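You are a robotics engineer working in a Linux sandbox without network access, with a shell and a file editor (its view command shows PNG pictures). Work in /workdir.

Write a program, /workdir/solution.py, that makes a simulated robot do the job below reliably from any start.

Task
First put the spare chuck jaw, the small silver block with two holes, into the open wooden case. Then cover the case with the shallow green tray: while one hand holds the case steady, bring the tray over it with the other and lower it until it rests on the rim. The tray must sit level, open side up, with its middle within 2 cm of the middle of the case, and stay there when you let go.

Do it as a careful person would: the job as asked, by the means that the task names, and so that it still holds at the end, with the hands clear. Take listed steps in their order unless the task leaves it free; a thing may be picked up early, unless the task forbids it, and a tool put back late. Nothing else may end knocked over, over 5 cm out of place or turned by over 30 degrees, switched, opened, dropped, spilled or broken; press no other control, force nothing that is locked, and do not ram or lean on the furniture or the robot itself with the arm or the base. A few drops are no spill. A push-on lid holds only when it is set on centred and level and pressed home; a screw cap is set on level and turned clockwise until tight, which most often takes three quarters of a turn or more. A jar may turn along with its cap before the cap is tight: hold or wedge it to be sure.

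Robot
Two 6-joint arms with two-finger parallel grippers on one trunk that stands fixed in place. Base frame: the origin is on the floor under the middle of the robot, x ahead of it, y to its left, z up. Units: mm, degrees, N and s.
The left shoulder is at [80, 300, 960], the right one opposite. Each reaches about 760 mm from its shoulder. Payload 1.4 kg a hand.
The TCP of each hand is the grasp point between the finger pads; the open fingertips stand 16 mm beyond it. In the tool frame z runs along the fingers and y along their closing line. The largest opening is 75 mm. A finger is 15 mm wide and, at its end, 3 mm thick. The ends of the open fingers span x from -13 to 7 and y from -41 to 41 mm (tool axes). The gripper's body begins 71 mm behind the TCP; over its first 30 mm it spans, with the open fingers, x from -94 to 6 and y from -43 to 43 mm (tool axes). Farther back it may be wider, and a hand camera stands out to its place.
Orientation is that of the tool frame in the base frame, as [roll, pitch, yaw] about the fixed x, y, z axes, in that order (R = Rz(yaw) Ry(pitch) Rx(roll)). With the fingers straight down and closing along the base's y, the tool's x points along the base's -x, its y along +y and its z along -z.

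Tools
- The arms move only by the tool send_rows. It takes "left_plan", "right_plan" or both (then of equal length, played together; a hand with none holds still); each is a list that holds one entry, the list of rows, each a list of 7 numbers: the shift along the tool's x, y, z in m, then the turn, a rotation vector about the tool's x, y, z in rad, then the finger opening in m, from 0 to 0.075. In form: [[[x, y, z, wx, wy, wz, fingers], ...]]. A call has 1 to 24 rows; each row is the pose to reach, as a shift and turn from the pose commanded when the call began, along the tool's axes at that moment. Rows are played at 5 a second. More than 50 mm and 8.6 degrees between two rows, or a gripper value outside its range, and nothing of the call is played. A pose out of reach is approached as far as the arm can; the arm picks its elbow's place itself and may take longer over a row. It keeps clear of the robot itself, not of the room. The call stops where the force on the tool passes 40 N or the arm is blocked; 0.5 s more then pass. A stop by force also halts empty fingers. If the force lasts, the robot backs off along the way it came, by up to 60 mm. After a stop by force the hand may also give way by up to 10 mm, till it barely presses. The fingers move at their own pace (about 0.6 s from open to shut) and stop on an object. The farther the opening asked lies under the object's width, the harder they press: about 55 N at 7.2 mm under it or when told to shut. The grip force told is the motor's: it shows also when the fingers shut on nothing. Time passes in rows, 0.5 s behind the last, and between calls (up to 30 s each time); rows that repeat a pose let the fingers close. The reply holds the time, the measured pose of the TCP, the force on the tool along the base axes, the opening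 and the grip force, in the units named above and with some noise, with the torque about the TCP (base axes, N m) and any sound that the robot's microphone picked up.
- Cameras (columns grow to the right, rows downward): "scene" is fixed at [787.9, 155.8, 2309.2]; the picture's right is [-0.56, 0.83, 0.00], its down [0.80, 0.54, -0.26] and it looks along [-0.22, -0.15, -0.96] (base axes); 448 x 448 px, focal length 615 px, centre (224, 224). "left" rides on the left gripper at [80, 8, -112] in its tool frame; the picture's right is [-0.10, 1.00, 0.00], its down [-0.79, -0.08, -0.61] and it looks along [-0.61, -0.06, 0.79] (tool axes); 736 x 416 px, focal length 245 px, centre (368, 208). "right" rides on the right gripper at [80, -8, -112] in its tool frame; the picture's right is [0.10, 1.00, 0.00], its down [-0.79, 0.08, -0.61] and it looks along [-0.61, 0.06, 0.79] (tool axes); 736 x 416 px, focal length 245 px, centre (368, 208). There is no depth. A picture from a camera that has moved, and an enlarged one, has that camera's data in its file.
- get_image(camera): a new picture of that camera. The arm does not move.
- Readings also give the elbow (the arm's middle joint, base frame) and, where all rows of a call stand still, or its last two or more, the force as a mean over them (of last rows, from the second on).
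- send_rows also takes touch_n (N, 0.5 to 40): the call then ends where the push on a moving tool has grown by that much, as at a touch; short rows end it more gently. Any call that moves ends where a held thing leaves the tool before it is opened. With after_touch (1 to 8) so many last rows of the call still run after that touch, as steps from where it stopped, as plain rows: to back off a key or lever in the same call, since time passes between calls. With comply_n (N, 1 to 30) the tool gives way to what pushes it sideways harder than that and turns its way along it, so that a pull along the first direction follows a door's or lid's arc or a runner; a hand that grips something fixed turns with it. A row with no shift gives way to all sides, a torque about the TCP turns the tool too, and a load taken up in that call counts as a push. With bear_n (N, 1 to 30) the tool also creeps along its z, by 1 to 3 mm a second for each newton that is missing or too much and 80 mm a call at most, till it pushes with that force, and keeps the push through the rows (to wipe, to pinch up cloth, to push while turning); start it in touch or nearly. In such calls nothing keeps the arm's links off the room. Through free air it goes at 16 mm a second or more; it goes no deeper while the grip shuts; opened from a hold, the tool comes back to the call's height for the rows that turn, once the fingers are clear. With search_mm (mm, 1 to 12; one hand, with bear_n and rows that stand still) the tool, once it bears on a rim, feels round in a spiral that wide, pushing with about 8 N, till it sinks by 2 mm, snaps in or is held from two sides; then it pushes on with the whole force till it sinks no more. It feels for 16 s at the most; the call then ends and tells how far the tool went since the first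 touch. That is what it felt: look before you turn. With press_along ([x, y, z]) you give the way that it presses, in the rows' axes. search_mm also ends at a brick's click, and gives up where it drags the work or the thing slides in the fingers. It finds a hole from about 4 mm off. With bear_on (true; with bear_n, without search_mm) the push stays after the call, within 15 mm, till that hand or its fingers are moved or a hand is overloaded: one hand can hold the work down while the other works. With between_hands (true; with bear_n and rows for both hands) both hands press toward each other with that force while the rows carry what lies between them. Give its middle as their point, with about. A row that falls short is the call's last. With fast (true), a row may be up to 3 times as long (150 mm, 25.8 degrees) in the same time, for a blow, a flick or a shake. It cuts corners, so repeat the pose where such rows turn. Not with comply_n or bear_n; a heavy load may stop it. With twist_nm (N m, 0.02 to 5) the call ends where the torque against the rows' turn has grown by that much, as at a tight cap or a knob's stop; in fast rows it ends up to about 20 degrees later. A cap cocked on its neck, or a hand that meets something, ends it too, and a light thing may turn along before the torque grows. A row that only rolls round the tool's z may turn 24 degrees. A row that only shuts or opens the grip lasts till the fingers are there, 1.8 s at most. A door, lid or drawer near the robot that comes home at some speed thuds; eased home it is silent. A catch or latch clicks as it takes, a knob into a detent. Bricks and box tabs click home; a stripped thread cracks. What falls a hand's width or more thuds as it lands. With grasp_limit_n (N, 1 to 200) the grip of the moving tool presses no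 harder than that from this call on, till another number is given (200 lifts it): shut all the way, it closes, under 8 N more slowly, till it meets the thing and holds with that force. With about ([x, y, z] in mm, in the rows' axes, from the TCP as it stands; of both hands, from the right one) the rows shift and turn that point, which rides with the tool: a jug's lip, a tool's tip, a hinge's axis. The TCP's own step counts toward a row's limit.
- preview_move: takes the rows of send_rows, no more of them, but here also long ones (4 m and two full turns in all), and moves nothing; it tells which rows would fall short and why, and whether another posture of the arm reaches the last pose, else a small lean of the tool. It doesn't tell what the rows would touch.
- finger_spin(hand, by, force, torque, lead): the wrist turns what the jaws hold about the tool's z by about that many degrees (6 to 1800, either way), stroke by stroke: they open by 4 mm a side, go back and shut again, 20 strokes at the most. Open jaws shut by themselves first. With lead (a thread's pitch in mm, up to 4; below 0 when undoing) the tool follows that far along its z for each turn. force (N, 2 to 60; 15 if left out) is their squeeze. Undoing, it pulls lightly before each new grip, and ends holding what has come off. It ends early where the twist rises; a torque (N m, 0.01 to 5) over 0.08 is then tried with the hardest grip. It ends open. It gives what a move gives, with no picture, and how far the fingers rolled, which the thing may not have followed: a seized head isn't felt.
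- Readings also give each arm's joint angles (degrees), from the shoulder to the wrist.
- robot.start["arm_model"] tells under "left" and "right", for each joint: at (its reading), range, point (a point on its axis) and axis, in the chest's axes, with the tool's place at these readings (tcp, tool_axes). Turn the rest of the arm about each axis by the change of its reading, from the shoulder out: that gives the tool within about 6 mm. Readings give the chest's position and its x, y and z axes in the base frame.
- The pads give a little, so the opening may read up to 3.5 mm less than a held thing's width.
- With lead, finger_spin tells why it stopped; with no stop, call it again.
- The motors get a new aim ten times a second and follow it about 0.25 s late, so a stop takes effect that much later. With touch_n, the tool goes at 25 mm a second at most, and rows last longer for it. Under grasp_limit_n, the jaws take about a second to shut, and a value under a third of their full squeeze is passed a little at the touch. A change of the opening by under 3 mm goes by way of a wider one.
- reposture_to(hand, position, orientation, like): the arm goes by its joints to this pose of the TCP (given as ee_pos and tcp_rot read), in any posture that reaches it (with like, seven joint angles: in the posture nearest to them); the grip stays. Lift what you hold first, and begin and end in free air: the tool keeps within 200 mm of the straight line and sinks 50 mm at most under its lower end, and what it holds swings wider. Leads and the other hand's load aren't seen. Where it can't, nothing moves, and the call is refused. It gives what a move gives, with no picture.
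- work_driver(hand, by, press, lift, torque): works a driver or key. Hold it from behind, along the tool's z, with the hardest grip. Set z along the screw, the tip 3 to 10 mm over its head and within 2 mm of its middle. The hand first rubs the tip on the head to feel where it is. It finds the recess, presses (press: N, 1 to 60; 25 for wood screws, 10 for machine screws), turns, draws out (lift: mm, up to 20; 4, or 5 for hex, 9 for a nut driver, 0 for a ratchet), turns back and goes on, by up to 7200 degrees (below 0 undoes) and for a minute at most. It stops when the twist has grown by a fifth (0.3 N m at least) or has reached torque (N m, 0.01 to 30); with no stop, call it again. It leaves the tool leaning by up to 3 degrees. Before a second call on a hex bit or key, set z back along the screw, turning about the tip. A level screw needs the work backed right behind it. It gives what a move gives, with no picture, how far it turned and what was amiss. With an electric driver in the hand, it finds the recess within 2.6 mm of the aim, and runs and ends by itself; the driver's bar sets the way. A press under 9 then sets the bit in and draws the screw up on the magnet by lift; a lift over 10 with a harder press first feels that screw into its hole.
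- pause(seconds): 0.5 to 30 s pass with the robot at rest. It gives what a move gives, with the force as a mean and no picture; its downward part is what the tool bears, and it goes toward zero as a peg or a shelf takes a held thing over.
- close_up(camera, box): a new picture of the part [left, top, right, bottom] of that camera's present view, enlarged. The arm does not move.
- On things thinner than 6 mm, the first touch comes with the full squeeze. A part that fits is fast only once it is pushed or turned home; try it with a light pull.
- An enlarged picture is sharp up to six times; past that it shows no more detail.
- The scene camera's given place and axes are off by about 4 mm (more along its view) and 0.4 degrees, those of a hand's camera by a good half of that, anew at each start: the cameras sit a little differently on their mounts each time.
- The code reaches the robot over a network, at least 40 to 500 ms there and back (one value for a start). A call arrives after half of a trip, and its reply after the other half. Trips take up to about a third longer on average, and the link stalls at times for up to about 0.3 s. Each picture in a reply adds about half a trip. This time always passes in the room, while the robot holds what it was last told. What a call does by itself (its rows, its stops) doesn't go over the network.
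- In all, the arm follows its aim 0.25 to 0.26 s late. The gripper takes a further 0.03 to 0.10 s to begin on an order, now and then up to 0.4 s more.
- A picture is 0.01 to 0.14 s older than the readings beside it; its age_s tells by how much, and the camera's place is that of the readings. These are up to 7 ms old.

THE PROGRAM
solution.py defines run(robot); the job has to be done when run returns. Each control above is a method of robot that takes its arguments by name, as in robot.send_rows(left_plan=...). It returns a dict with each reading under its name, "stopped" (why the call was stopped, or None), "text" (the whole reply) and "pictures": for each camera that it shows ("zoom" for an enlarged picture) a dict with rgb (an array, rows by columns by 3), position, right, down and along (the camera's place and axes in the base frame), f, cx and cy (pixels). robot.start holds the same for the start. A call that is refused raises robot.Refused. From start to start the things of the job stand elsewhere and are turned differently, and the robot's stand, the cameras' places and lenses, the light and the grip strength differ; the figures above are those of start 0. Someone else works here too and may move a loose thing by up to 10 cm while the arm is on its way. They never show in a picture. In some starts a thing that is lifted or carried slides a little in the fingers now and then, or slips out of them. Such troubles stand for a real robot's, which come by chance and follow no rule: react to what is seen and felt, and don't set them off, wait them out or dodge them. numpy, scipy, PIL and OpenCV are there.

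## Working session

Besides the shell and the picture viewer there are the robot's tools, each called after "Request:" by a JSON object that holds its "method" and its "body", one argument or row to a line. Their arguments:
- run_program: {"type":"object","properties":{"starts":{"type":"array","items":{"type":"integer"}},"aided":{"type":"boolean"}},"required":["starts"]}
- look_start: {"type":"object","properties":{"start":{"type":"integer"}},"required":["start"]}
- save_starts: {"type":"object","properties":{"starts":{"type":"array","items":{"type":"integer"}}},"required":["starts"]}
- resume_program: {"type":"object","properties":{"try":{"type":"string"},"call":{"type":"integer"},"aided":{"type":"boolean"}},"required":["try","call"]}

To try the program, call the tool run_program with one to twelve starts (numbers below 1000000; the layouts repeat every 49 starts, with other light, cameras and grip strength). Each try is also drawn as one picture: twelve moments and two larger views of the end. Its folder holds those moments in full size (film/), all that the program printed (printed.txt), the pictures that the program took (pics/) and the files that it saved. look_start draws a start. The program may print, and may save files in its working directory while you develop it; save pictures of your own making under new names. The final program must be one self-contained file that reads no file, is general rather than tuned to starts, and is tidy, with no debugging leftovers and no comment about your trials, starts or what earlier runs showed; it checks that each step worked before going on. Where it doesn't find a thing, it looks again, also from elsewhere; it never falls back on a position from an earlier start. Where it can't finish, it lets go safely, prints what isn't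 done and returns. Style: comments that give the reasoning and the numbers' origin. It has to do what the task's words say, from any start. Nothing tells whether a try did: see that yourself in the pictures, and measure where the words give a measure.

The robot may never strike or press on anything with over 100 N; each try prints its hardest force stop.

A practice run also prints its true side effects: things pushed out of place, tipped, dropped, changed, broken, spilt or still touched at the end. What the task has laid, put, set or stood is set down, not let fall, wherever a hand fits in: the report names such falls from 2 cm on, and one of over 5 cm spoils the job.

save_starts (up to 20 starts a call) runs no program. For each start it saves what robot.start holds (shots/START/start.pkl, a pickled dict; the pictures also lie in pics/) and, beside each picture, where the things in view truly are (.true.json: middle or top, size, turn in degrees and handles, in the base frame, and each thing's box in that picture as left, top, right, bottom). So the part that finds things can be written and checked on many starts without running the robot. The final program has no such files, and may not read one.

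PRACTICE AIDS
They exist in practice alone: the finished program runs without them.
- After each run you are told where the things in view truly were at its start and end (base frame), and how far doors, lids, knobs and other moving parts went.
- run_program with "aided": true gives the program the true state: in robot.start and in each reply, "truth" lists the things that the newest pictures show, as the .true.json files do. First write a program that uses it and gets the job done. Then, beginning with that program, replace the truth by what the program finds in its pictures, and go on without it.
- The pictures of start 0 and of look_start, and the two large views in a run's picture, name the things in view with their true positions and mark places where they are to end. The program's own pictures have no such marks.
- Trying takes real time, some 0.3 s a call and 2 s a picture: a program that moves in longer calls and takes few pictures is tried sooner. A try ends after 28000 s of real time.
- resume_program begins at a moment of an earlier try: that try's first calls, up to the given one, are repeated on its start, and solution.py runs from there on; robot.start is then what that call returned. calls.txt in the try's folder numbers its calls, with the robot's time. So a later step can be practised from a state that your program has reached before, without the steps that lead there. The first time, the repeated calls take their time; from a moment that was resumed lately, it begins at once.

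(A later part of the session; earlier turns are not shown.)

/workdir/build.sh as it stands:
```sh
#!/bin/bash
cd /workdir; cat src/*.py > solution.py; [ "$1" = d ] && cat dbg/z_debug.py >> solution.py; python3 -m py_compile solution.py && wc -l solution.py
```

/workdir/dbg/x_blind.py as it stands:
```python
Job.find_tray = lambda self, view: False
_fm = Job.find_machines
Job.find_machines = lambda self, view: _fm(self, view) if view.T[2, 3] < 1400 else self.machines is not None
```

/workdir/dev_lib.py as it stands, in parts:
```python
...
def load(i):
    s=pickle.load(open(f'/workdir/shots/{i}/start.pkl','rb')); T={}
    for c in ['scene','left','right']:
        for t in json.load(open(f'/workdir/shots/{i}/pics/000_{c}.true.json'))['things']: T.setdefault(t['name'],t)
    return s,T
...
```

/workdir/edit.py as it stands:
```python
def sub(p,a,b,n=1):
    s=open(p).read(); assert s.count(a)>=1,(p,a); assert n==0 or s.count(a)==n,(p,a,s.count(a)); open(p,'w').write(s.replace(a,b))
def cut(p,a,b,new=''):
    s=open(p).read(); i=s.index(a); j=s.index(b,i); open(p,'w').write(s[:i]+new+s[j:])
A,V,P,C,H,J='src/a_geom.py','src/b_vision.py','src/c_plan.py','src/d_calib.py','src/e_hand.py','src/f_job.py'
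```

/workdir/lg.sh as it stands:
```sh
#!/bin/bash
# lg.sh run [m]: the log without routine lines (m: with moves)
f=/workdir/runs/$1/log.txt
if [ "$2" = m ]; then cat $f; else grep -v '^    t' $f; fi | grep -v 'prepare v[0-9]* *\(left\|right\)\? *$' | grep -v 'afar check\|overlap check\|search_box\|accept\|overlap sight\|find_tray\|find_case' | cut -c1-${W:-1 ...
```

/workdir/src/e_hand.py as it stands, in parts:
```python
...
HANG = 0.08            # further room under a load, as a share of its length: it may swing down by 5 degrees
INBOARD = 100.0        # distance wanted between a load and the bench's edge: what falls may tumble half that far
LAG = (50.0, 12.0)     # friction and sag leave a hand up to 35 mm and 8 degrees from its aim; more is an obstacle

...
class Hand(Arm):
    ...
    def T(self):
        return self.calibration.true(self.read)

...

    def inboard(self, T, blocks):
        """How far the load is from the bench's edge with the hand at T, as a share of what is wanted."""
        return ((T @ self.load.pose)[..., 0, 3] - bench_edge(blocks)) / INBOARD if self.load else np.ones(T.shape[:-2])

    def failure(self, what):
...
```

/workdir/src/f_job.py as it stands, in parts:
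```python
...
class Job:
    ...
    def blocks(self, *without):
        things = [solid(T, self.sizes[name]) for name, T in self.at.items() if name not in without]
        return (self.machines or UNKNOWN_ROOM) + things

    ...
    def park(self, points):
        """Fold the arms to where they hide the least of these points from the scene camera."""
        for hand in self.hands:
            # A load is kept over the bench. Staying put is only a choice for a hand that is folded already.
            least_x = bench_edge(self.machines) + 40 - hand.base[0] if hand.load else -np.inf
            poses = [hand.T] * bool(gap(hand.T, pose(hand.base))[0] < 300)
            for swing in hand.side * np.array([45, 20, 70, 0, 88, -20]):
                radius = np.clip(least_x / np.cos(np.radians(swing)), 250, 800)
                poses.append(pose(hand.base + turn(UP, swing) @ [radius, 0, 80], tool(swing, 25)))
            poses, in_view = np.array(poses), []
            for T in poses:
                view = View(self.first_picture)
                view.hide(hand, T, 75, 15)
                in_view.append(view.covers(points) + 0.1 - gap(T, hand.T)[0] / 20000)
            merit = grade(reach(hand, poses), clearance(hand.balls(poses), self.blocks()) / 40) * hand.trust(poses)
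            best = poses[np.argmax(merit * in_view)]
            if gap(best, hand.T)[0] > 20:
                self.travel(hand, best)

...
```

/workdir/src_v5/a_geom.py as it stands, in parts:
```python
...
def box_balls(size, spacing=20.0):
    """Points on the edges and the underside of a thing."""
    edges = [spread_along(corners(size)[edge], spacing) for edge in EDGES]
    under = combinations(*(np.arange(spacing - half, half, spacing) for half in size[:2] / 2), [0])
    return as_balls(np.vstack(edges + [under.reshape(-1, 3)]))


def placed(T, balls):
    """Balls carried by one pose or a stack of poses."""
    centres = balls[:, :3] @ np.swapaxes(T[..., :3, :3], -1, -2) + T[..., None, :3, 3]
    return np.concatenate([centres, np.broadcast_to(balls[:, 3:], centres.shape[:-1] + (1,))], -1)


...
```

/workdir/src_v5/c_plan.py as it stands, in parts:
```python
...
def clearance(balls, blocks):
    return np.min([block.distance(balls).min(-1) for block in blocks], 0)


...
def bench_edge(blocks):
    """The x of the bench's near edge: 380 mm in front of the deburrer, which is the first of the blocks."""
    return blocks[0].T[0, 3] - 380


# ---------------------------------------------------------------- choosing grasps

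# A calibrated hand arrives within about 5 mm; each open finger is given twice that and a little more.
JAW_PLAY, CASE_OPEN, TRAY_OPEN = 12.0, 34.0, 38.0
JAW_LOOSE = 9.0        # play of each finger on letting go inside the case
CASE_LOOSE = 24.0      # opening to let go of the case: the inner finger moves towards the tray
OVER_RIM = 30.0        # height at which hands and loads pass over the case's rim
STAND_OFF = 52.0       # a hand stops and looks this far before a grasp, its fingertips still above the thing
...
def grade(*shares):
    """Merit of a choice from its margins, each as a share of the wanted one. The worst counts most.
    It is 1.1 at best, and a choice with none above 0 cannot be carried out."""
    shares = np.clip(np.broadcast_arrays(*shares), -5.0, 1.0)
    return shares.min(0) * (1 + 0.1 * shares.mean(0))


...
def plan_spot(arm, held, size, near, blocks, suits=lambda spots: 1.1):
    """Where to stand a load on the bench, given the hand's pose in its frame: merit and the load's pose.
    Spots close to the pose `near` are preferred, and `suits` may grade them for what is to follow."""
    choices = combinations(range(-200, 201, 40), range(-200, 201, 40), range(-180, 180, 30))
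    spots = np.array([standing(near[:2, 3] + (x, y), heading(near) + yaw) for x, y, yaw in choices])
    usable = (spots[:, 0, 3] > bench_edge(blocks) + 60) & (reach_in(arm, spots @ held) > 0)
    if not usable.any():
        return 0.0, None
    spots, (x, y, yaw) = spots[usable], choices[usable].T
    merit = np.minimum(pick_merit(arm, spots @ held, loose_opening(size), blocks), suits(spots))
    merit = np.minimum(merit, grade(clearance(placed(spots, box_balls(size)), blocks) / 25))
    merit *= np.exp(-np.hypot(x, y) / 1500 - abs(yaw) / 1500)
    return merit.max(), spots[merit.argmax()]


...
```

```bash
cd /workdir && python3 - <<'EOF'
from edit import *
sub(H,'''INBOARD = 100.0        # distance wanted between a load and the bench's edge: what falls may tumble half that far
''','')
sub(H,'''    def inboard(self, T, blocks):
        """How far the load is from the bench's edge with the hand at T, as a share of what is wanted."""
        return ((T @ self.load.pose)[..., 0, 3] - bench_edge(blocks)) / INBOARD if self.load else np.ones(T.shape[:-2])
''','''    def inboard(self, T, blocks):
        return inboard(T @ self.load.pose, blocks) if self.load else np.ones(T.shape[:-2])
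''')
sub(P,'''    return blocks[0].T[0, 3] - 380
''','''    return blocks[0].T[0, 3] - 380


INBOARD = 100.0        # distance wanted between a load and that edge: what falls may tumble half as far


def inboard(T, blocks):
    """How far a load at T is from the bench's edge, as a share of what is wanted."""
    return (T[..., 0, 3] - bench_edge(blocks)) / INBOARD
''')
sub(P,'''(spots[:, 0, 3] > bench_edge(blocks) + 60) & ''','''(inboard(spots, blocks) > 0.6) & ''')
sub(P,'''grade(clearance(placed(spots, box_balls(size)), blocks) / 25))''','''grade(clearance(placed(spots, box_balls(size)), blocks) / 25, inboard(spots, blocks)))''')
sub(J,'''bench_edge(self.machines) + 40 - hand.base[0]''','''bench_edge(self.machines) + INBOARD - hand.base[0]''')
EOF
time python3 dev_mc.py jaw 3; ./build.sh d
```

```text
 9.1 case jaw [507. -85.] case [357.  16.] 0.37 r lean -18 roll -27 tw  11 x  11 op 75 
15.1 case jaw [ 593. -209.] case [522. -67.] 0.39 r lean  28 roll  18 tw   0 x -22 op 58 
21.1 case jaw [ 574. -193.] case [461. -74.] 0.28 r lean  19 roll -29 tw -33 x -20 op 75 
21.2 jaw jaw [ 497. -163.] case [498. -34.] 0.09 r lean  20 roll -18 tw  -0 x  22 op 46 
30.1 case jaw [612. -32.] case [459.  67.] 0.12 r lean  42 roll   0 tw -12 x   0 op 46 
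30.2 jaw jaw [663.  10.] case [443. 145.] 0.15 r lean  36 roll  28 tw -22 x  21 op 75 
31.2 jaw jaw [ 528. -254.] case [562. -95.] 0.38 r lean  35 roll   0 tw  36 x -18 op 75 
44.2 jaw jaw [ 678. -182.] case [493. -97.] 0.20 r lean  45 roll  10 tw  36 x  18 op 75 
47.1 case jaw [ 564. -142.] case [490. 132.] 0.34 r lean  42 roll   0 tw   0 x   0 op 58 
147 [ 0  4  5  9 34 95]
1965 solution.py
real	2m34.148s
user	4m14.429s
sys	0m21.813s
```

Request:
{"method": "run_program", "body": {
  "starts": [1061,1048,1051,1052,1056,1060,1062,1064],
  "aided": true
}}

```text
start 1061: the program ran to its end; ended at 277 s after 179 calls; force stops 0; side effects: none; picture: runs/035_start1061/film.png
truly, at the start (base frame, mm): soft chuck jaw middle [414.0, -247.0, 820.0], turned -99.0 degrees; small wooden case middle [462.0, 21.0, 849.0], turned 54.0 degrees; finished parts tray middle [413.0, 372.0, 822.0], turned -90.0 degrees; deburrer switch middle [598.0, -140.0, 842.0], turned to -40.0 degrees (shut -40.0, open 40.0); gauge slide middle [638.0, 155.0, 845.0], slid to 0.0 (shut 0.0, open 56.0); deburring cone middle [690.0, -140.0, 918.0], turned to 0.0 degrees (shut 0.0, open 360.0); parts scale tare button middle [614.0, 605.0, 819.0], slid to -0.0 (shut 0.0, open 2.0); chip brush middle [795.0, 430.0, 808.0], turned -92.0 degrees
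truly, at the end (base frame, mm): small wooden case middle [463.0, 21.0, 849.0], turned 54.0 degrees; finished parts tray middle [460.0, 18.0, 920.0], turned -158.0 degrees; lamp key middle [301.0, -659.0, 1073.0], slid to -0.0 (shut 0.0, open 3.0); coolant key middle [323.0, -659.0, 1073.0], slid to -0.0 (shut 0.0, open 3.0); door key middle [346.0, -659.0, 1073.0], slid to -0.0 (shut 0.0, open 3.0); chuck key middle [369.0, -659.0, 1073.0], slid to -0.0 (shut 0.0, open 3.0); drives on key middle [408.0, -661.0, 1065.0], slid to -0.0 (shut 0.0, open 3.0); way oil key middle [424.0, -680.0, 1176.0], slid to -0.0 (shut 0.0, open 3.0); deburrer switch middle [598.0, -140.0, 842.0], turned to -40.0 degrees (shut -40.0, open 40.0)
truly, parts that move: deburrer switch turns from -40 (shut) to 40 (open) degrees: -40 at the start, -40 to -40 on the way, -40 at the end; gauge slide slides from 0 (shut) to 56 (open) mm: 0 at the start, 0 to 0 on the way, 0 at the end; deburring cone turns from 0 (shut) to 360 (open) degrees: 0 at the start, 0 to 0 on the way, 0 at the end; parts scale tare button slides from 0 (shut) to 2 (open) mm: -0 at the start, -0 to -0 on the way, -0 at the end; lamp key slides from 0 (shut) to 3 (open) mm: -0 at the start, -0 to -0 on the way, -0 at the end; coolant key slides from 0 (shut) to 3 (open) mm: -0 at the start, -0 to -0 on the way, -0 at the end; door key slides from 0 (shut) to 3 (open) mm: -0 at the start, -0 to -0 on the way, -0 at the end; chuck key slides from 0 (shut) to 3 (open) mm: -0 at the start, -0 to -0 on the way, -0 at the end
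Setback: the jaw has slipped out of the right hand.
Setback: the tray has slipped out of the left hand.
Done: the jaw is in the case and the tray rests on the rim, 3 mm from the middle.

start 1048: the program ran to its end; ended at 155 s after 111 calls; force stops 0; side effects: none; picture: runs/035_start1048/film.png
truly, at the start (base frame, mm): soft chuck jaw middle [546.0, -124.0, 820.0], turned -150.0 degrees; small wooden case middle [434.0, 102.0, 849.0], turned -68.0 degrees; finished parts tray middle [415.0, 429.0, 822.0], turned -90.0 degrees; deburrer switch middle [598.0, -140.0, 842.0], turned to -40.0 degrees (shut -40.0, open 40.0); gauge slide middle [638.0, 155.0, 845.0], slid to 0.0 (shut 0.0, open 56.0); deburring cone middle [690.0, -140.0, 918.0], turned to 0.0 degrees (shut 0.0, open 360.0); parts scale tare button middle [614.0, 605.0, 819.0], slid to -0.0 (shut 0.0, open 2.0); sponge middle [780.0, 169.0, 816.0]; chip brush middle [795.0, 430.0, 808.0], turned -92.0 degrees
truly, at the end (base frame, mm): soft chuck jaw middle [434.0, 105.0, 830.0], turned -157.0 degrees; small wooden case middle [434.0, 102.0, 849.0], turned -68.0 degrees; finished parts tray middle [437.0, 103.0, 920.0], turned 146.0 degrees; deburrer switch middle [598.0, -140.0, 842.0], turned to -40.0 degrees (shut -40.0, open 40.0); deburring cone middle [690.0, -140.0, 918.0], turned to 0.0 degrees (shut 0.0, open 360.0)
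truly, parts that move: deburrer switch turns from -40 (shut) to 40 (open) degrees: -40 at the start, -40 to -40 on the way, -40 at the end; gauge slide slides from 0 (shut) to 56 (open) mm: 0 at the start, 0 to 0 on the way, 0 at the end; deburring cone turns from 0 (shut) to 360 (open) degrees: 0 at the start, 0 to 0 on the way, 0 at the end; parts scale tare button slides from 0 (shut) to 2 (open) mm: -0 at the start, -0 to -0 on the way, -0 at the end; door key slides from 0 (shut) to 3 (open) mm: -0 at the start, -0 to -0 on the way, -0 at the end; chuck key slides from 0 (shut) to 3 (open) mm: -0 at the start, -0 to -0 on the way, -0 at the end; feed dial turns from -60 (shut) to 60 (open) degrees: 60 at the start, 60 to 60 on the way, 60 at the end; drives on key slides from 0 (shut) to 3 (open) mm: -0 at the start, -0 to -0 on the way, -0 at the end
Done: the jaw is in the case and the tray rests on the rim, 4 mm from the middle.

start 1051: the program ran to its end; ended at 160 s after 112 calls; force stops 0; side effects: none; picture: runs/035_start1051/film.png
truly, at the start (base frame, mm): soft chuck jaw middle [531.0, -276.0, 820.0], turned 53.0 degrees; small wooden case middle [473.0, -75.0, 849.0], turned 12.0 degrees; finished parts tray middle [446.0, 287.0, 822.0], turned -90.0 degrees; deburrer switch middle [598.0, -190.0, 842.0], turned to -40.0 degrees (shut -40.0, open 40.0); gauge slide middle [638.0, 105.0, 845.0], slid to 0.0 (shut 0.0, open 56.0); deburring cone middle [690.0, -190.0, 918.0], turned to 0.0 degrees (shut 0.0, open 360.0); parts scale tare button middle [614.0, 555.0, 819.0], slid to -0.0 (shut 0.0, open 2.0); chip brush middle [795.0, 380.0, 808.0], turned -92.0 degrees; parts scale middle [700.0, 610.0, 809.0],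 turned -90.0 degrees
truly, at the end (base frame, mm): small wooden case middle [473.0, -75.0, 849.0], turned 13.0 degrees; finished parts tray middle [479.0, -74.0, 920.0], turned 165.0 degrees; feed dial middle [202.0, -703.0, 1065.0], turned to 60.0 degrees (shut -60.0, open 60.0); home key middle [255.0, -709.0, 1073.0], slid to -0.0 (shut 0.0, open 3.0); chip conveyor key middle [278.0, -709.0, 1073.0], slid to -0.0 (shut 0.0, open 3.0); mode switch middle [147.0, -704.0, 1065.0], turned to 40.0 degrees (shut -40.0, open 40.0); panel key on its tie wire middle [260.0, -718.0, 1119.0], turned to 0.0 degrees (shut 0.0, open 6.0); spindle jog key middle [222.0, -727.0, 1166.0], slid to -0.0 (shut 0.0, open 3.0); counter zero key middle [254.0, -727.0, 1166.0], slid to -0.0 (shut 0.0, open 3.0); reset key middle [190.0, -727.0, 1166.0], slid to -0.0 (shut 0.0, open 3.0); cycle stop key middle [156.0, -727.0, 1166.0], slid to -0.0 (shut 0.0, open 3.0); parts scale tare button middle [614.0, 555.0, 819.0], slid to -0.0 (shut 0.0, open 2.0)
truly, parts that move: deburrer switch turns from -40 (shut) to 40 (open) degrees: -40 at the start, -40 to -40 on the way, -40 at the end; gauge slide slides from 0 (shut) to 56 (open) mm: 0 at the start, 0 to 0 on the way, 0 at the end; deburring cone turns from 0 (shut) to 360 (open) degrees: 0 at the start, 0 to 0 on the way, 0 at the end; parts scale tare button slides from 0 (shut) to 2 (open) mm: -0 at the start, -0 to -0 on the way, -0 at the end; chip conveyor key slides from 0 (shut) to 3 (open) mm: -0 at the start, -0 to -0 on the way, -0 at the end; lamp key slides from 0 (shut) to 3 (open) mm: -0 at the start, -0 to -0 on the way, -0 at the end; mode switch turns from -40 (shut) to 40 (open) degrees: 40 at the start, 40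 to 40 on the way, 40 at the end; coolant key slides from 0 (shut) to 3 (open) mm: -0 at the start, -0 to -0 on the way, -0 at the end
Done: the jaw is in the case and the tray rests on the rim, 3 mm from the middle.

start 1052: the program ran to its end; ended at 208 s after 146 calls; force stops 0; side effects: none; picture: runs/035_start1052/film.png
truly, at the start (base frame, mm): soft chuck jaw middle [610.0, -56.0, 820.0], turned -112.0 degrees; small wooden case middle [401.0, 82.0, 849.0], turned -78.0 degrees; finished parts tray middle [407.0, 494.0, 822.0], turned -90.0 degrees; deburrer switch middle [598.0, -190.0, 842.0], turned to -40.0 degrees (shut -40.0, open 40.0); gauge slide middle [638.0, 105.0, 845.0], slid to 0.0 (shut 0.0, open 56.0); deburring cone middle [690.0, -190.0, 918.0], turned to 0.0 degrees (shut 0.0, open 360.0); parts scale tare button middle [614.0, 555.0, 819.0], slid to -0.0 (shut 0.0, open 2.0); chip brush middle [795.0, 380.0, 808.0], turned -92.0 degrees; sponge middle [780.0, 153.0, 816.0]; parts scale middle [700.0, 610.0, 809.0], turned -90.0 degrees
truly, at the end (base frame, mm): small wooden case middle [402.0, 83.0, 849.0], turned -78.0 degrees; finished parts tray middle [404.0, 83.0, 920.0], turned 136.0 degrees; coolant key middle [323.0, -709.0, 1073.0], slid to -0.0 (shut 0.0, open 3.0); door key middle [346.0, -709.0, 1073.0], slid to -0.0 (shut 0.0, open 3.0); chuck key middle [369.0, -709.0, 1073.0], slid to -0.0 (shut 0.0, open 3.0); drives on key middle [408.0, -711.0, 1065.0], slid to -0.0 (shut 0.0, open 3.0); way oil key middle [424.0, -730.0, 1176.0], slid to -0.0 (shut 0.0, open 3.0); deburrer switch middle [598.0, -190.0, 842.0], turned to -40.0 degrees (shut -40.0, open 40.0)
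truly, parts that move: deburrer switch turns from -40 (shut) to 40 (open) degrees: -40 at the start, -40 to -40 on the way, -40 at the end; gauge slide slides from 0 (shut) to 56 (open) mm: 0 at the start, 0 to 0 on the way, 0 at the end; deburring cone turns from 0 (shut) to 360 (open) degrees: 0 at the start, 0 to 0 on the way, 0 at the end; parts scale tare button slides from 0 (shut) to 2 (open) mm: -0 at the start, -0 to -0 on the way, -0 at the end; home key slides from 0 (shut) to 3 (open) mm: -0 at the start, -0 to -0 on the way, -0 at the end; panel key on its tie wire turns from 0 (shut) to 6 (open) degrees: 0 at the start, 0 to 0 on the way, 0 at the end; drives on key slides from 0 (shut) to 3 (open) mm: -0 at the start, -0 to -0 on the way, -0 at the end; handwheel turns from 0 (shut) to 360 (open) degrees: 0 at the start, 0 to 0 on the way, 0 at the end
Setback: the tray has been moved.
Done: the jaw is in the case and the tray rests on the rim, 1 mm from the middle.

start 1056: the program ran to its end; ended at 144 s after 112 calls; force stops 0; side effects: none; picture: runs/035_start1056/film.png
truly, at the start (base frame, mm): soft chuck jaw middle [449.0, -209.0, 820.0], turned 163.0 degrees; small wooden case middle [459.0, 10.0, 849.0], turned -61.0 degrees; finished parts tray middle [422.0, 342.0, 822.0], turned -90.0 degrees; deburrer switch middle [598.0, -140.0, 842.0], turned to -40.0 degrees (shut -40.0, open 40.0); gauge slide middle [638.0, 155.0, 845.0], slid to 0.0 (shut 0.0, open 56.0); deburring cone middle [690.0, -140.0, 918.0], turned to 0.0 degrees (shut 0.0, open 360.0); parts scale tare button middle [614.0, 605.0, 819.0], slid to -0.0 (shut 0.0, open 2.0); chip brush middle [795.0, 430.0, 808.0], turned -92.0 degrees
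truly, at the end (base frame, mm): small wooden case middle [459.0, 10.0, 849.0], turned -61.0 degrees; finished parts tray middle [456.0, 6.0, 920.0], turned -5.0 degrees; deburrer switch middle [598.0, -140.0, 842.0], turned to -40.0 degrees (shut -40.0, open 40.0); gauge slide middle [638.0, 155.0, 845.0], slid to 0.0 (shut 0.0, open 56.0); deburring cone middle [690.0, -140.0, 918.0], turned to 0.0 degrees (shut 0.0, open 360.0)
truly, parts that move: deburrer switch turns from -40 (shut) to 40 (open) degrees: -40 at the start, -40 to -40 on the way, -40 at the end; gauge slide slides from 0 (shut) to 56 (open) mm: 0 at the start, 0 to 0 on the way, 0 at the end; deburring cone turns from 0 (shut) to 360 (open) degrees: 0 at the start, 0 to 0 on the way, 0 at the end; parts scale tare button slides from 0 (shut) to 2 (open) mm: -0 at the start, -0 to -0 on the way, -0 at the end; press ram slides from 0 (shut) to 40 (open) mm: -0 at the start, -0 to -0 on the way, -0 at the end
Done: the jaw is in the case and the tray rests on the rim, 3 mm from the middle.

start 1060: the program ran to its end; ended at 327 s after 247 calls; force stops 0; side effects: none; picture: runs/035_start1060/film.png
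truly, at the start (base frame, mm): soft chuck jaw middle [460.0, -272.0, 820.0], turned 8.0 degrees; small wooden case middle [562.0, -95.0, 849.0], turned -68.0 degrees; finished parts tray middle [582.0, 254.0, 822.0], turned -90.0 degrees; deburrer switch middle [698.0, -190.0, 842.0], turned to -40.0 degrees (shut -40.0, open 40.0); gauge slide middle [738.0, 105.0, 845.0], slid to 0.0 (shut 0.0, open 56.0); deburring cone middle [790.0, -190.0, 918.0], turned to 0.0 degrees (shut 0.0, open 360.0); parts scale tare button middle [714.0, 555.0, 819.0], slid to -0.0 (shut 0.0, open 2.0)
truly, at the end (base frame, mm): small wooden case middle [563.0, -96.0, 849.0], turned -68.0 degrees; finished parts tray middle [569.0, -96.0, 920.0], turned -15.0 degrees; feed dial middle [302.0, -703.0, 1065.0], turned to 60.0 degrees (shut -60.0, open 60.0); home key middle [355.0, -709.0, 1073.0], slid to -0.0 (shut 0.0, open 3.0); chip conveyor key middle [378.0, -709.0, 1073.0], slid to -0.0 (shut 0.0, open 3.0); lamp key middle [401.0, -709.0, 1073.0], slid to -0.0 (shut 0.0, open 3.0); panel key on its tie wire middle [360.0, -718.0, 1119.0], turned to 0.0 degrees (shut 0.0, open 6.0); coolant key middle [423.0, -709.0, 1073.0], slid to -0.0 (shut 0.0, open 3.0); door key middle [446.0, -709.0, 1073.0], slid to -0.0 (shut 0.0, open 3.0); chuck key middle [469.0, -709.0, 1073.0], slid to -0.0 (shut 0.0, open 3.0); drives on key middle [508.0, -711.0, 1065.0], slid to -0.0 (shut 0.0, open 3.0); way oil key middle [524.0, -730.0, 1176.0], slid to -0.0 (shut 0.0, open 3.0)
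truly, parts that move: deburrer switch turns from -40 (shut) to 40 (open) degrees: -40 at the start, -40 to -40 on the way, -40 at the end; gauge slide slides from 0 (shut) to 56 (open) mm: 0 at the start, 0 to 0 on the way, 0 at the end; deburring cone turns from 0 (shut) to 360 (open) degrees: 0 at the start, 0 to 0 on the way, 0 at the end; parts scale tare button slides from 0 (shut) to 2 (open) mm: -0 at the start, -0 to -0 on the way, -0 at the end; feed dial turns from -60 (shut) to 60 (open) degrees: 60 at the start, 60 to 60 on the way, 60 at the end; home key slides from 0 (shut) to 3 (open) mm: -0 at the start, -0 to -0 on the way, -0 at the end; chip conveyor key slides from 0 (shut) to 3 (open) mm: -0 at the start, -0 to -0 on the way, -0 at the end; lamp key slides from 0 (shut) to 3 (open) mm: -0 at the start, -0 to -0 on the way, -0 at the end
Setback: the tray has slid in the fingers.
Setback: the tray has slid in the fingers.
Done: the jaw is in the case and the tray rests on the rim, 5 mm from the middle.

start 1062: the program ran to its end; ended at 173 s after 117 calls; force stops 0; side effects: none; picture: runs/035_start1062/film.png
truly, at the start (base frame, mm): soft chuck jaw middle [410.0, -66.0, 820.0], turned -48.0 degrees; small wooden case middle [446.0, 152.0, 849.0], turned 99.0 degrees; finished parts tray middle [469.0, 470.0, 822.0], turned -90.0 degrees; deburrer switch middle [598.0, -240.0, 842.0], turned to -40.0 degrees (shut -40.0, open 40.0); deburring cone middle [690.0, -240.0, 918.0], turned to 0.0 degrees (shut 0.0, open 360.0); parts scale tare button middle [614.0, 505.0, 819.0], slid to -0.0 (shut 0.0, open 2.0); gauge slide middle [638.0, 55.0, 845.0], slid to 0.0 (shut 0.0, open 56.0); parts scale middle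 [700.0, 560.0, 809.0], turned -90.0 degrees; chip brush middle [795.0, 330.0, 808.0], turned -92.0 degrees; sponge middle [780.0, 130.0, 816.0]
truly, at the end (base frame, mm): soft chuck jaw middle [446.0, 166.0, 830.0], turned -80.0 degrees; small wooden case middle [446.0, 152.0, 849.0], turned 99.0 degrees; finished parts tray middle [445.0, 154.0, 920.0], turned 157.0 degrees; deburrer switch middle [598.0, -240.0, 842.0], turned to -40.0 degrees (shut -40.0, open 40.0); deburring cone middle [690.0, -240.0, 918.0], turned to 0.0 degrees (shut 0.0, open 360.0); parts scale tare button middle [614.0, 505.0, 819.0], slid to -0.0 (shut 0.0, open 2.0)
truly, parts that move: deburrer switch turns from -40 (shut) to 40 (open) degrees: -40 at the start, -40 to -40 on the way, -40 at the end; deburring cone turns from 0 (shut) to 360 (open) degrees: 0 at the start, 0 to 0 on the way, 0 at the end; parts scale tare button slides from 0 (shut) to 2 (open) mm: -0 at the start, -0 to -0 on the way, -0 at the end; gauge slide slides from 0 (shut) to 56 (open) mm: 0 at the start, 0 to 0 on the way, 0 at the end; lamp key slides from 0 (shut) to 3 (open) mm: -0 at the start, -0 to -0 on the way, -0 at the end; chip conveyor key slides from 0 (shut) to 3 (open) mm: -0 at the start, -0 to -0 on the way, -0 at the end; coolant key slides from 0 (shut) to 3 (open) mm: -0 at the start, -0 to -0 on the way, -0 at the end; home key slides from 0 (shut) to 3 (open) mm: -0 at the start, -0 to -0 on the way, -0 at the end
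Done: the jaw is in the case and the tray rests on the rim, 3 mm from the middle.

start 1064: the program ran to its end; ended at 348 s after 212 calls; force stops 0; side effects: none; picture: runs/035_start1064/film.png
truly, at the start (base frame, mm): soft chuck jaw middle [520.0, -221.0, 820.0], turned 154.0 degrees; small wooden case middle [446.0, 77.0, 849.0], turned 90.0 degrees; finished parts tray middle [497.0, 383.0, 822.0], turned -90.0 degrees; deburrer switch middle [598.0, -140.0, 842.0], turned to -40.0 degrees (shut -40.0, open 40.0); gauge slide middle [638.0, 155.0, 845.0], slid to 0.0 (shut 0.0, open 56.0); deburring cone middle [690.0, -140.0, 918.0], turned to 0.0 degrees (shut 0.0, open 360.0); parts scale tare button middle [614.0, 605.0, 819.0], slid to -0.0 (shut 0.0, open 2.0); chip brush middle [795.0, 430.0, 808.0], turned -92.0 degrees; sponge middle [780.0, 130.0, 816.0]
truly, at the end (base frame, mm): small wooden case middle [447.0, 78.0, 849.0], turned 90.0 degrees; finished parts tray middle [449.0, 77.0, 920.0], turned 146.0 degrees; chip conveyor key middle [278.0, -659.0, 1073.0], slid to -0.0 (shut 0.0, open 3.0); lamp key middle [301.0, -659.0, 1073.0], slid to -0.0 (shut 0.0, open 3.0); home key middle [255.0, -659.0, 1073.0], slid to -0.0 (shut 0.0, open 3.0); coolant key middle [323.0, -659.0, 1073.0], slid to -0.0 (shut 0.0, open 3.0); door key middle [346.0, -659.0, 1073.0], slid to -0.0 (shut 0.0, open 3.0); chuck key middle [369.0, -659.0, 1073.0], slid to -0.0 (shut 0.0, open 3.0); drives on key middle [408.0, -661.0, 1065.0], slid to -0.0 (shut 0.0, open 3.0); way oil key middle [424.0, -680.0, 1176.0], slid to -0.0 (shut 0.0, open 3.0)
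truly, parts that move: deburrer switch turns from -40 (shut) to 40 (open) degrees: -40 at the start, -40 to -40 on the way, -40 at the end; gauge slide slides from 0 (shut) to 56 (open) mm: 0 at the start, 0 to 0 on the way, 0 at the end; deburring cone turns from 0 (shut) to 360 (open) degrees: 0 at the start, 0 to 0 on the way, 0 at the end; parts scale tare button slides from 0 (shut) to 2 (open) mm: -0 at the start, -0 to -0 on the way, -0 at the end; coolant key slides from 0 (shut) to 3 (open) mm: -0 at the start, -0 to -0 on the way, -0 at the end; door key slides from 0 (shut) to 3 (open) mm: -0 at the start, -0 to -0 on the way, -0 at the end; feed dial turns from -60 (shut) to 60 (open) degrees: 60 at the start, 60 to 60 on the way, 60 at the end; chuck key slides from 0 (shut) to 3 (open) mm: -0 at the start, -0 to -0 on the way, -0 at the end
Setback: the tray has slid in the fingers.
Setback: the tray has slid in the fingers.
Done: the jaw is in the case and the tray rests on the rim, 2 mm from the middle.
```

```bash
cd /workdir && for d in runs/03[45]_*; do echo -n "$d "; grep -B3 "tray_error" $d/log.txt | grep "left truth" | tail -1 | cut -c14-70; done; ./build.sh d; cat dbg/x_blind.py >> solution.py
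```

```text
runs/034_start1044  left truth [453.0, -38.0, 921.0] yaw -35.0 tilt 0 | est 
runs/034_start1045  left truth [371.0, 136.0, 920.0] yaw 147.0 tilt 0 | est 
runs/034_start1046  left truth [442.0, 27.0, 920.0] yaw 151.0 tilt 0 | est [
runs/034_start1047  left truth [467.0, 90.0, 922.0] yaw -134.0 tilt 1 | est 
runs/034_start1054  left truth [459.0, 92.0, 920.0] yaw 148.0 tilt 0 | est [
runs/034_start1055  left truth [449.0, 82.0, 921.0] yaw 137.0 tilt 0 | est [
runs/034_start1061 runs/034_start1063  left truth [491.0, 107.0, 921.0] yaw 135.0 tilt 0 | est 
runs/035_start1048  left truth [437.0, 103.0, 922.0] yaw 146.0 tilt 1 | est 
runs/035_start1051  left truth [479.0, -74.0, 921.0] yaw 165.0 tilt 1 | est 
runs/035_start1052  left truth [404.0, 83.0, 920.0] yaw 136.0 tilt 0 | est [
runs/035_start1056  left truth [455.0, 7.0, 921.0] yaw -5.0 tilt 1 | est [45
runs/035_start1060  left truth [568.0, -97.0, 922.0] yaw -15.0 tilt 1 | est 
runs/035_start1061  left truth [459.0, 18.0, 922.0] yaw -158.0 tilt 1 | est 
runs/035_start1062  left truth [445.0, 154.0, 920.0] yaw 157.0 tilt 0 | est 
runs/035_start1064  left truth [449.0, 77.0, 922.0] yaw 146.0 tilt 1 | est [
1965 solution.py
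```

Request:
{"method": "run_program", "body": {
  "starts": [1067,1069,1070],
  "aided": true
}}

```text
start 1067: the program ran to its end; ended at 880 s after 419 calls; force stops 0; side effects: soft jaw was dropped, not set down; soft chuck jaw was let fall 9 cm into its place; picture: runs/036_start1067/film.png
truly, at the start (base frame, mm): soft chuck jaw middle [460.0, -83.0, 820.0], turned 91.0 degrees; small wooden case middle [402.0, 166.0, 849.0], turned 80.0 degrees; finished parts tray middle [384.0, 532.0, 822.0], turned -90.0 degrees; deburrer switch middle [598.0, -140.0, 842.0], turned to -40.0 degrees (shut -40.0, open 40.0); parts scale tare button middle [614.0, 605.0, 819.0], slid to -0.0 (shut 0.0, open 2.0); deburring cone middle [690.0, -140.0, 918.0], turned to 0.0 degrees (shut 0.0, open 360.0); gauge slide middle [638.0, 155.0, 845.0], slid to 0.0 (shut 0.0, open 56.0); parts scale middle [700.0, 660.0, 809.0], turned -90.0 degrees; chip brush middle [795.0, 430.0, 808.0], turned -92.0 degrees; sponge middle [780.0, 242.0, 816.0]
truly, at the end (base frame, mm): soft chuck jaw middle [487.0, -57.0, 816.0], turned 94.0 degrees; small wooden case middle [414.0, 101.0, 849.0], turned 81.0 degrees; finished parts tray middle [384.0, 532.0, 822.0], turned -90.0 degrees; deburrer switch middle [598.0, -140.0, 842.0], turned to -40.0 degrees (shut -40.0, open 40.0); deburring cone middle [690.0, -140.0, 918.0], turned to 0.0 degrees (shut 0.0, open 360.0); gauge slide middle [638.0, 155.0, 845.0], slid to 0.0 (shut 0.0, open 56.0)
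truly, parts that move: deburrer switch turns from -40 (shut) to 40 (open) degrees: -40 at the start, -40 to -40 on the way, -40 at the end; parts scale tare button slides from 0 (shut) to 2 (open) mm: -0 at the start, -0 to -0 on the way, -0 at the end; deburring cone turns from 0 (shut) to 360 (open) degrees: 0 at the start, 0 to 0 on the way, 0 at the end; gauge slide slides from 0 (shut) to 56 (open) mm: 0 at the start, 0 to 0 on the way, 0 at the end; mode switch turns from -40 (shut) to 40 (open) degrees: 40 at the start, 40 to 40 on the way, 40 at the end; spindle jog key slides from 0 (shut) to 3 (open) mm: -0 at the start, -0 to -0 on the way, -0 at the end; reset key slides from 0 (shut) to 3 (open) mm: -0 at the start, -0 to -0 on the way, -0 at the end; cycle stop key slides from 0 (shut) to 3 (open) mm: -0 at the start, -0 to -0 on the way, -0 at the end
Setback: the tray was not found.
Setback: the tray was not found.
Setback: the tray was not found.
Setback: the tray was not found.
Setback: the tray was not found.
Setback: the tray was not found.
Setback: the tray was not found.
Setback: the tray was not found.
Setback: the tray was not found.
Setback: the tray was not found.
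Setback: the tray was not found.
Setback: the tray was not found.
Setback: the tray was not found.
Setback: the tray was not found.
Setback: the tray was not found.
Setback: the tray was not found.
Setback: the tray was not found.
Setback: the jaw has slipped out of the right hand.
Not done: the jaw is not in the case, and the case is not covered.

start 1069: the program ran to its end; ended at 282 s after 138 calls; force stops 0; side effects: none; picture: runs/036_start1069/film.png
truly, at the start (base frame, mm): soft chuck jaw middle [542.0, -291.0, 820.0], turned 146.0 degrees; small wooden case middle [481.0, -76.0, 849.0], turned 76.0 degrees; finished parts tray middle [451.0, 347.0, 822.0], turned -90.0 degrees; gauge slide middle [638.0, 105.0, 845.0], slid to 0.0 (shut 0.0, open 56.0); parts scale tare button middle [614.0, 555.0, 819.0], slid to -0.0 (shut 0.0, open 2.0); chip brush middle [795.0, 380.0, 808.0], turned -92.0 degrees; parts scale middle [700.0, 610.0, 809.0], turned -90.0 degrees
truly, at the end (base frame, mm): small wooden case middle [481.0, -76.0, 849.0], turned 77.0 degrees; finished parts tray middle [487.0, -78.0, 920.0], turned 135.0 degrees; feed dial middle [202.0, -703.0, 1065.0], turned to 60.0 degrees (shut -60.0, open 60.0); home key middle [255.0, -709.0, 1073.0], slid to -0.0 (shut 0.0, open 3.0); chip conveyor key middle [278.0, -709.0, 1073.0], slid to -0.0 (shut 0.0, open 3.0); lamp key middle [301.0, -709.0, 1073.0], slid to -0.0 (shut 0.0, open 3.0); mode switch middle [147.0, -704.0, 1065.0], turned to 40.0 degrees (shut -40.0, open 40.0); panel key on its tie wire middle [260.0, -718.0, 1119.0], turned to 0.0 degrees (shut 0.0, open 6.0); spindle jog key middle [222.0, -727.0, 1166.0], slid to -0.0 (shut 0.0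, open 3.0); counter zero key middle [254.0, -727.0, 1166.0], slid to -0.0 (shut 0.0, open 3.0); reset key middle [190.0, -727.0, 1166.0], slid to -0.0 (shut 0.0, open 3.0); cycle stop key middle [156.0, -727.0, 1166.0], slid to -0.0 (shut 0.0, open 3.0); drives on key middle [408.0, -711.0, 1065.0], slid to -0.0 (shut 0.0, open 3.0); way oil key middle [424.0, -730.0, 1176.0], slid to -0.0 (shut 0.0, open 3.0); handwheel middle [423.0, -745.0, 1240.0], turned to 0.0 degrees (shut 0.0, open 360.0); parts scale tare button middle [614.0, 555.0, 819.0], slid to -0.0 (shut 0.0, open 2.0)
truly, parts that move: gauge slide slides from 0 (shut) to 56 (open) mm: 0 at the start, 0 to 0 on the way, 0 at the end; parts scale tare button slides from 0 (shut) to 2 (open) mm: -0 at the start, -0 to -0 on the way, -0 at the end; deburrer switch turns from -40 (shut) to 40 (open) degrees: -40 at the start, -40 to -40 on the way, -40 at the end; deburring cone turns from 0 (shut) to 360 (open) degrees: 0 at the start, 0 to 0 on the way, 0 at the end; feed dial turns from -60 (shut) to 60 (open) degrees: 60 at the start, 60 to 60 on the way, 60 at the end; chip conveyor key slides from 0 (shut) to 3 (open) mm: -0 at the start, -0 to -0 on the way, -0 at the end; lamp key slides from 0 (shut) to 3 (open) mm: -0 at the start, -0 to -0 on the way, -0 at the end; coolant key slides from 0 (shut) to 3 (open) mm: -0 at the start, -0 to -0 on the way, -0 at the end
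Done: the jaw is in the case and the tray rests on the rim, 7 mm from the middle.

start 1070: the program ran to its end; ended at 272 s after 163 calls; force stops 0; side effects: none; picture: runs/036_start1070/film.png
truly, at the start (base frame, mm): soft chuck jaw middle [568.0, -70.0, 820.0], turned 9.0 degrees; small wooden case middle [453.0, 124.0, 849.0], turned 2.0 degrees; finished parts tray middle [448.0, 526.0, 822.0], turned -90.0 degrees; deburrer switch middle [648.0, -190.0, 842.0], turned to -40.0 degrees (shut -40.0, open 40.0); gauge slide middle [688.0, 105.0, 845.0], slid to 0.0 (shut 0.0, open 56.0); deburring cone middle [740.0, -190.0, 918.0], turned to 0.0 degrees (shut 0.0, open 360.0); parts scale tare button middle [664.0, 555.0, 819.0], slid to -0.0 (shut 0.0, open 2.0)
truly, at the end (base frame, mm): small wooden case middle [453.0, 124.0, 849.0], turned 2.0 degrees; finished parts tray middle [455.0, 122.0, 920.0], turned 151.0 degrees; home key middle [305.0, -709.0, 1073.0], slid to -0.0 (shut 0.0, open 3.0); chip conveyor key middle [328.0, -709.0, 1073.0], slid to -0.0 (shut 0.0, open 3.0); lamp key middle [351.0, -709.0, 1073.0], slid to -0.0 (shut 0.0, open 3.0); coolant key middle [373.0, -709.0, 1073.0], slid to -0.0 (shut 0.0, open 3.0); door key middle [396.0, -709.0, 1073.0], slid to -0.0 (shut 0.0, open 3.0); panel key on its tie wire middle [310.0, -718.0, 1119.0], turned to 0.0 degrees (shut 0.0, open 6.0); chuck key middle [419.0, -709.0, 1073.0], slid to -0.0 (shut 0.0, open 3.0); drives on key middle [458.0, -711.0, 1065.0], slid to -0.0 (shut 0.0, open 3.0); way oil key middle [474.0, -730.0, 1176.0], slid to -0.0 (shut 0.0, open 3.0); handwheel middle [473.0, -745.0, 1240.0], turned to 0.0 degrees (shut 0.0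, open 360.0)
truly, parts that move: deburrer switch turns from -40 (shut) to 40 (open) degrees: -40 at the start, -40 to -40 on the way, -40 at the end; gauge slide slides from 0 (shut) to 56 (open) mm: 0 at the start, 0 to 0 on the way, 0 at the end; deburring cone turns from 0 (shut) to 360 (open) degrees: 0 at the start, 0 to 0 on the way, 0 at the end; parts scale tare button slides from 0 (shut) to 2 (open) mm: -0 at the start, -0 to -0 on the way, -0 at the end; lamp key slides from 0 (shut) to 3 (open) mm: -0 at the start, -0 to -0 on the way, -0 at the end; coolant key slides from 0 (shut) to 3 (open) mm: -0 at the start, -0 to -0 on the way, -0 at the end; mode switch turns from -40 (shut) to 40 (open) degrees: 40 at the start, 40 to 40 on the way, 40 at the end; door key slides from 0 (shut) to 3 (open) mm: -0 at the start, -0 to -0 on the way, -0 at the end
Setback: the left hand does not see the jaw where it was.
Done: the jaw is in the case and the tray rests on the rim, 12 mm from the middle.
```

```bash
cd /workdir; W=190 ./lg.sh 036_start1067 | head -120; wc -l src/*.py
```

```text
  cross left slack 22
  cross right slack 22
  cross left slack 14
  fit_outline case share 0.98 seen 664 diff [ 3.1  4.2  0.5  2.1 -1.6 -2.1] tilt 2.6
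  learn left [ 0.4  2.6 -2.  -1.9  1.5  2.1]
  cross left slack 42
  cross left slack 51
  cross left slack 11
  cross left slack 14
  cross left slack 13
  cross left slack 18
Setback: the tray was not found.
  cross left slack 22
  cross left slack 12
  fit_outline case share 0.61 seen 384 diff [ 0.2 -1.1 -1.3  0.5 -0.4 -0. ] tilt 0.7
  learn left [ 1.3  5.1 -1.8 -1.9  1.9  2.1]
  cross left slack 42
  cross left slack 51
  cross left slack 11
  cross left slack 15
  cross left slack 13
  cross left slack 18
Setback: the tray was not found.
  cross left slack 22
  cross left slack 13
  fit_outline case share 0.82 seen 508 diff [ 0.6 -0.8  1.3 -0.4 -0.1  0.2] tilt 0.4
  learn left [ 1.3  4.9 -2.2 -1.7  1.9  2. ]
  cross left slack 42
  cross left slack 51
  cross left slack 11
  cross left slack 15
  cross left slack 13
  cross left slack 18
Setback: the tray was not found.
  cross left slack 22
  cross left slack 13
  fit_outline case share 0.58 seen 364 diff [ 0.2  0.4 -0.8  0.7 -0.3 -0.1] tilt 0.7
  learn left [ 1.5  5.3 -2.1 -1.9  2.   2.1]
  cross left slack 42
  cross left slack 51
  cross left slack 11
  cross left slack 15
  cross left slack 13
  cross left slack 18
Setback: the tray was not found.
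  cross left slack 22
  cross left slack 13
  fit_outline case share 0.60 seen 376 diff [ 0.2  0.3 -0.2  0.5 -0.1 -0.1] tilt 0.5
  learn left [ 1.5  5.6 -2.1 -1.9  2.   2.1]
  cross left slack 42
  cross left slack 51
  cross left slack 11
  cross left slack 15
  cross left slack 13
  cross left slack 18
Setback: the tray was not found.
  cross left slack 22
  cross left slack 13
  fit_outline case share 0.67 seen 420 diff [ 0.3  0.1  0.6 -0.   0.1  0.1] tilt 0.1
  learn left [ 1.4  5.5 -2.3 -1.9  2.   2.1]
  cross left slack 42
  cross left slack 51
  cross left slack 11
  cross left slack 15
  cross left slack 13
  cross left slack 18
Setback: the tray was not found.
  cross left slack 22
  cross left slack 13
  fit_outline case share 0.84 seen 536 diff [ 0.2 -0.   0.7 -0.3  0.1  0.1] tilt 0.3
  learn left [ 1.3  5.2 -2.3 -1.9  2.   2. ]
  cross left slack 42
  cross left slack 51
  cross left slack 11
  cross left slack 15
  cross left slack 13
  cross left slack 18
Setback: the tray was not found.
  cross left slack 22
  cross left slack 13
  fit_outline case share 0.69 seen 440 diff [-1.9 -0.9 -2.4  0.2  0.9 -0.1] tilt 0.9
  learn left [ 1.1  5.4 -2.  -1.9  1.8  2. ]
  cross left slack 42
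  cross left slack 51
  cross left slack 11
  cross left slack 15
  cross left slack 13
  cross left slack 18
Setback: the tray was not found.
  cross left slack 22
  cross left slack 13
  fit_outline case share 0.83 seen 516 diff [ 0.6 -0.3  1.2 -0.4 -0.1  0.2] tilt 0.4
  learn left [ 1.1  5.2 -2.  -1.8  1.9  2. ]
  cross left slack 42
  cross left slack 51
  cross left slack 11
  cross left slack 15
  cross left slack 13
  cross left slack 18
Setback: the tray was not found.
  cross left slack 22
  cross left slack 13
  fit_outline case share 0.88 seen 548 diff [ 0.7 -0.6  1.1 -0.4 -0.1  0.2] tilt 0.4
  learn left [ 1.1  5.  -2.  -1.8  1.9  2. ]
  cross left slack 42
  cross left slack 51
  cross left slack 11
  cross left slack 15
  cross left slack 13
  cross left slack 18
Setback: the tray was not found.
  cross left slack 22
  cross left slack 13
  fit_outline case share 0.66 seen 404 diff [-2.5  0.9 -4.   0.2  1.2  0.1] tilt 1.2
  learn left [ 0.9  5.  -1.7 -1.8  1.8  2. ]
  cross left slack 42
  cross left slack 51
  cross left slack 11
  cross left slack 15
  cross left slack 13
  278 src/a_geom.py
  437 src/b_vision.py
  306 src/c_plan.py
   53 src/d_calib.py
  267 src/e_hand.py
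  547 src/f_job.py
 1888 total
```

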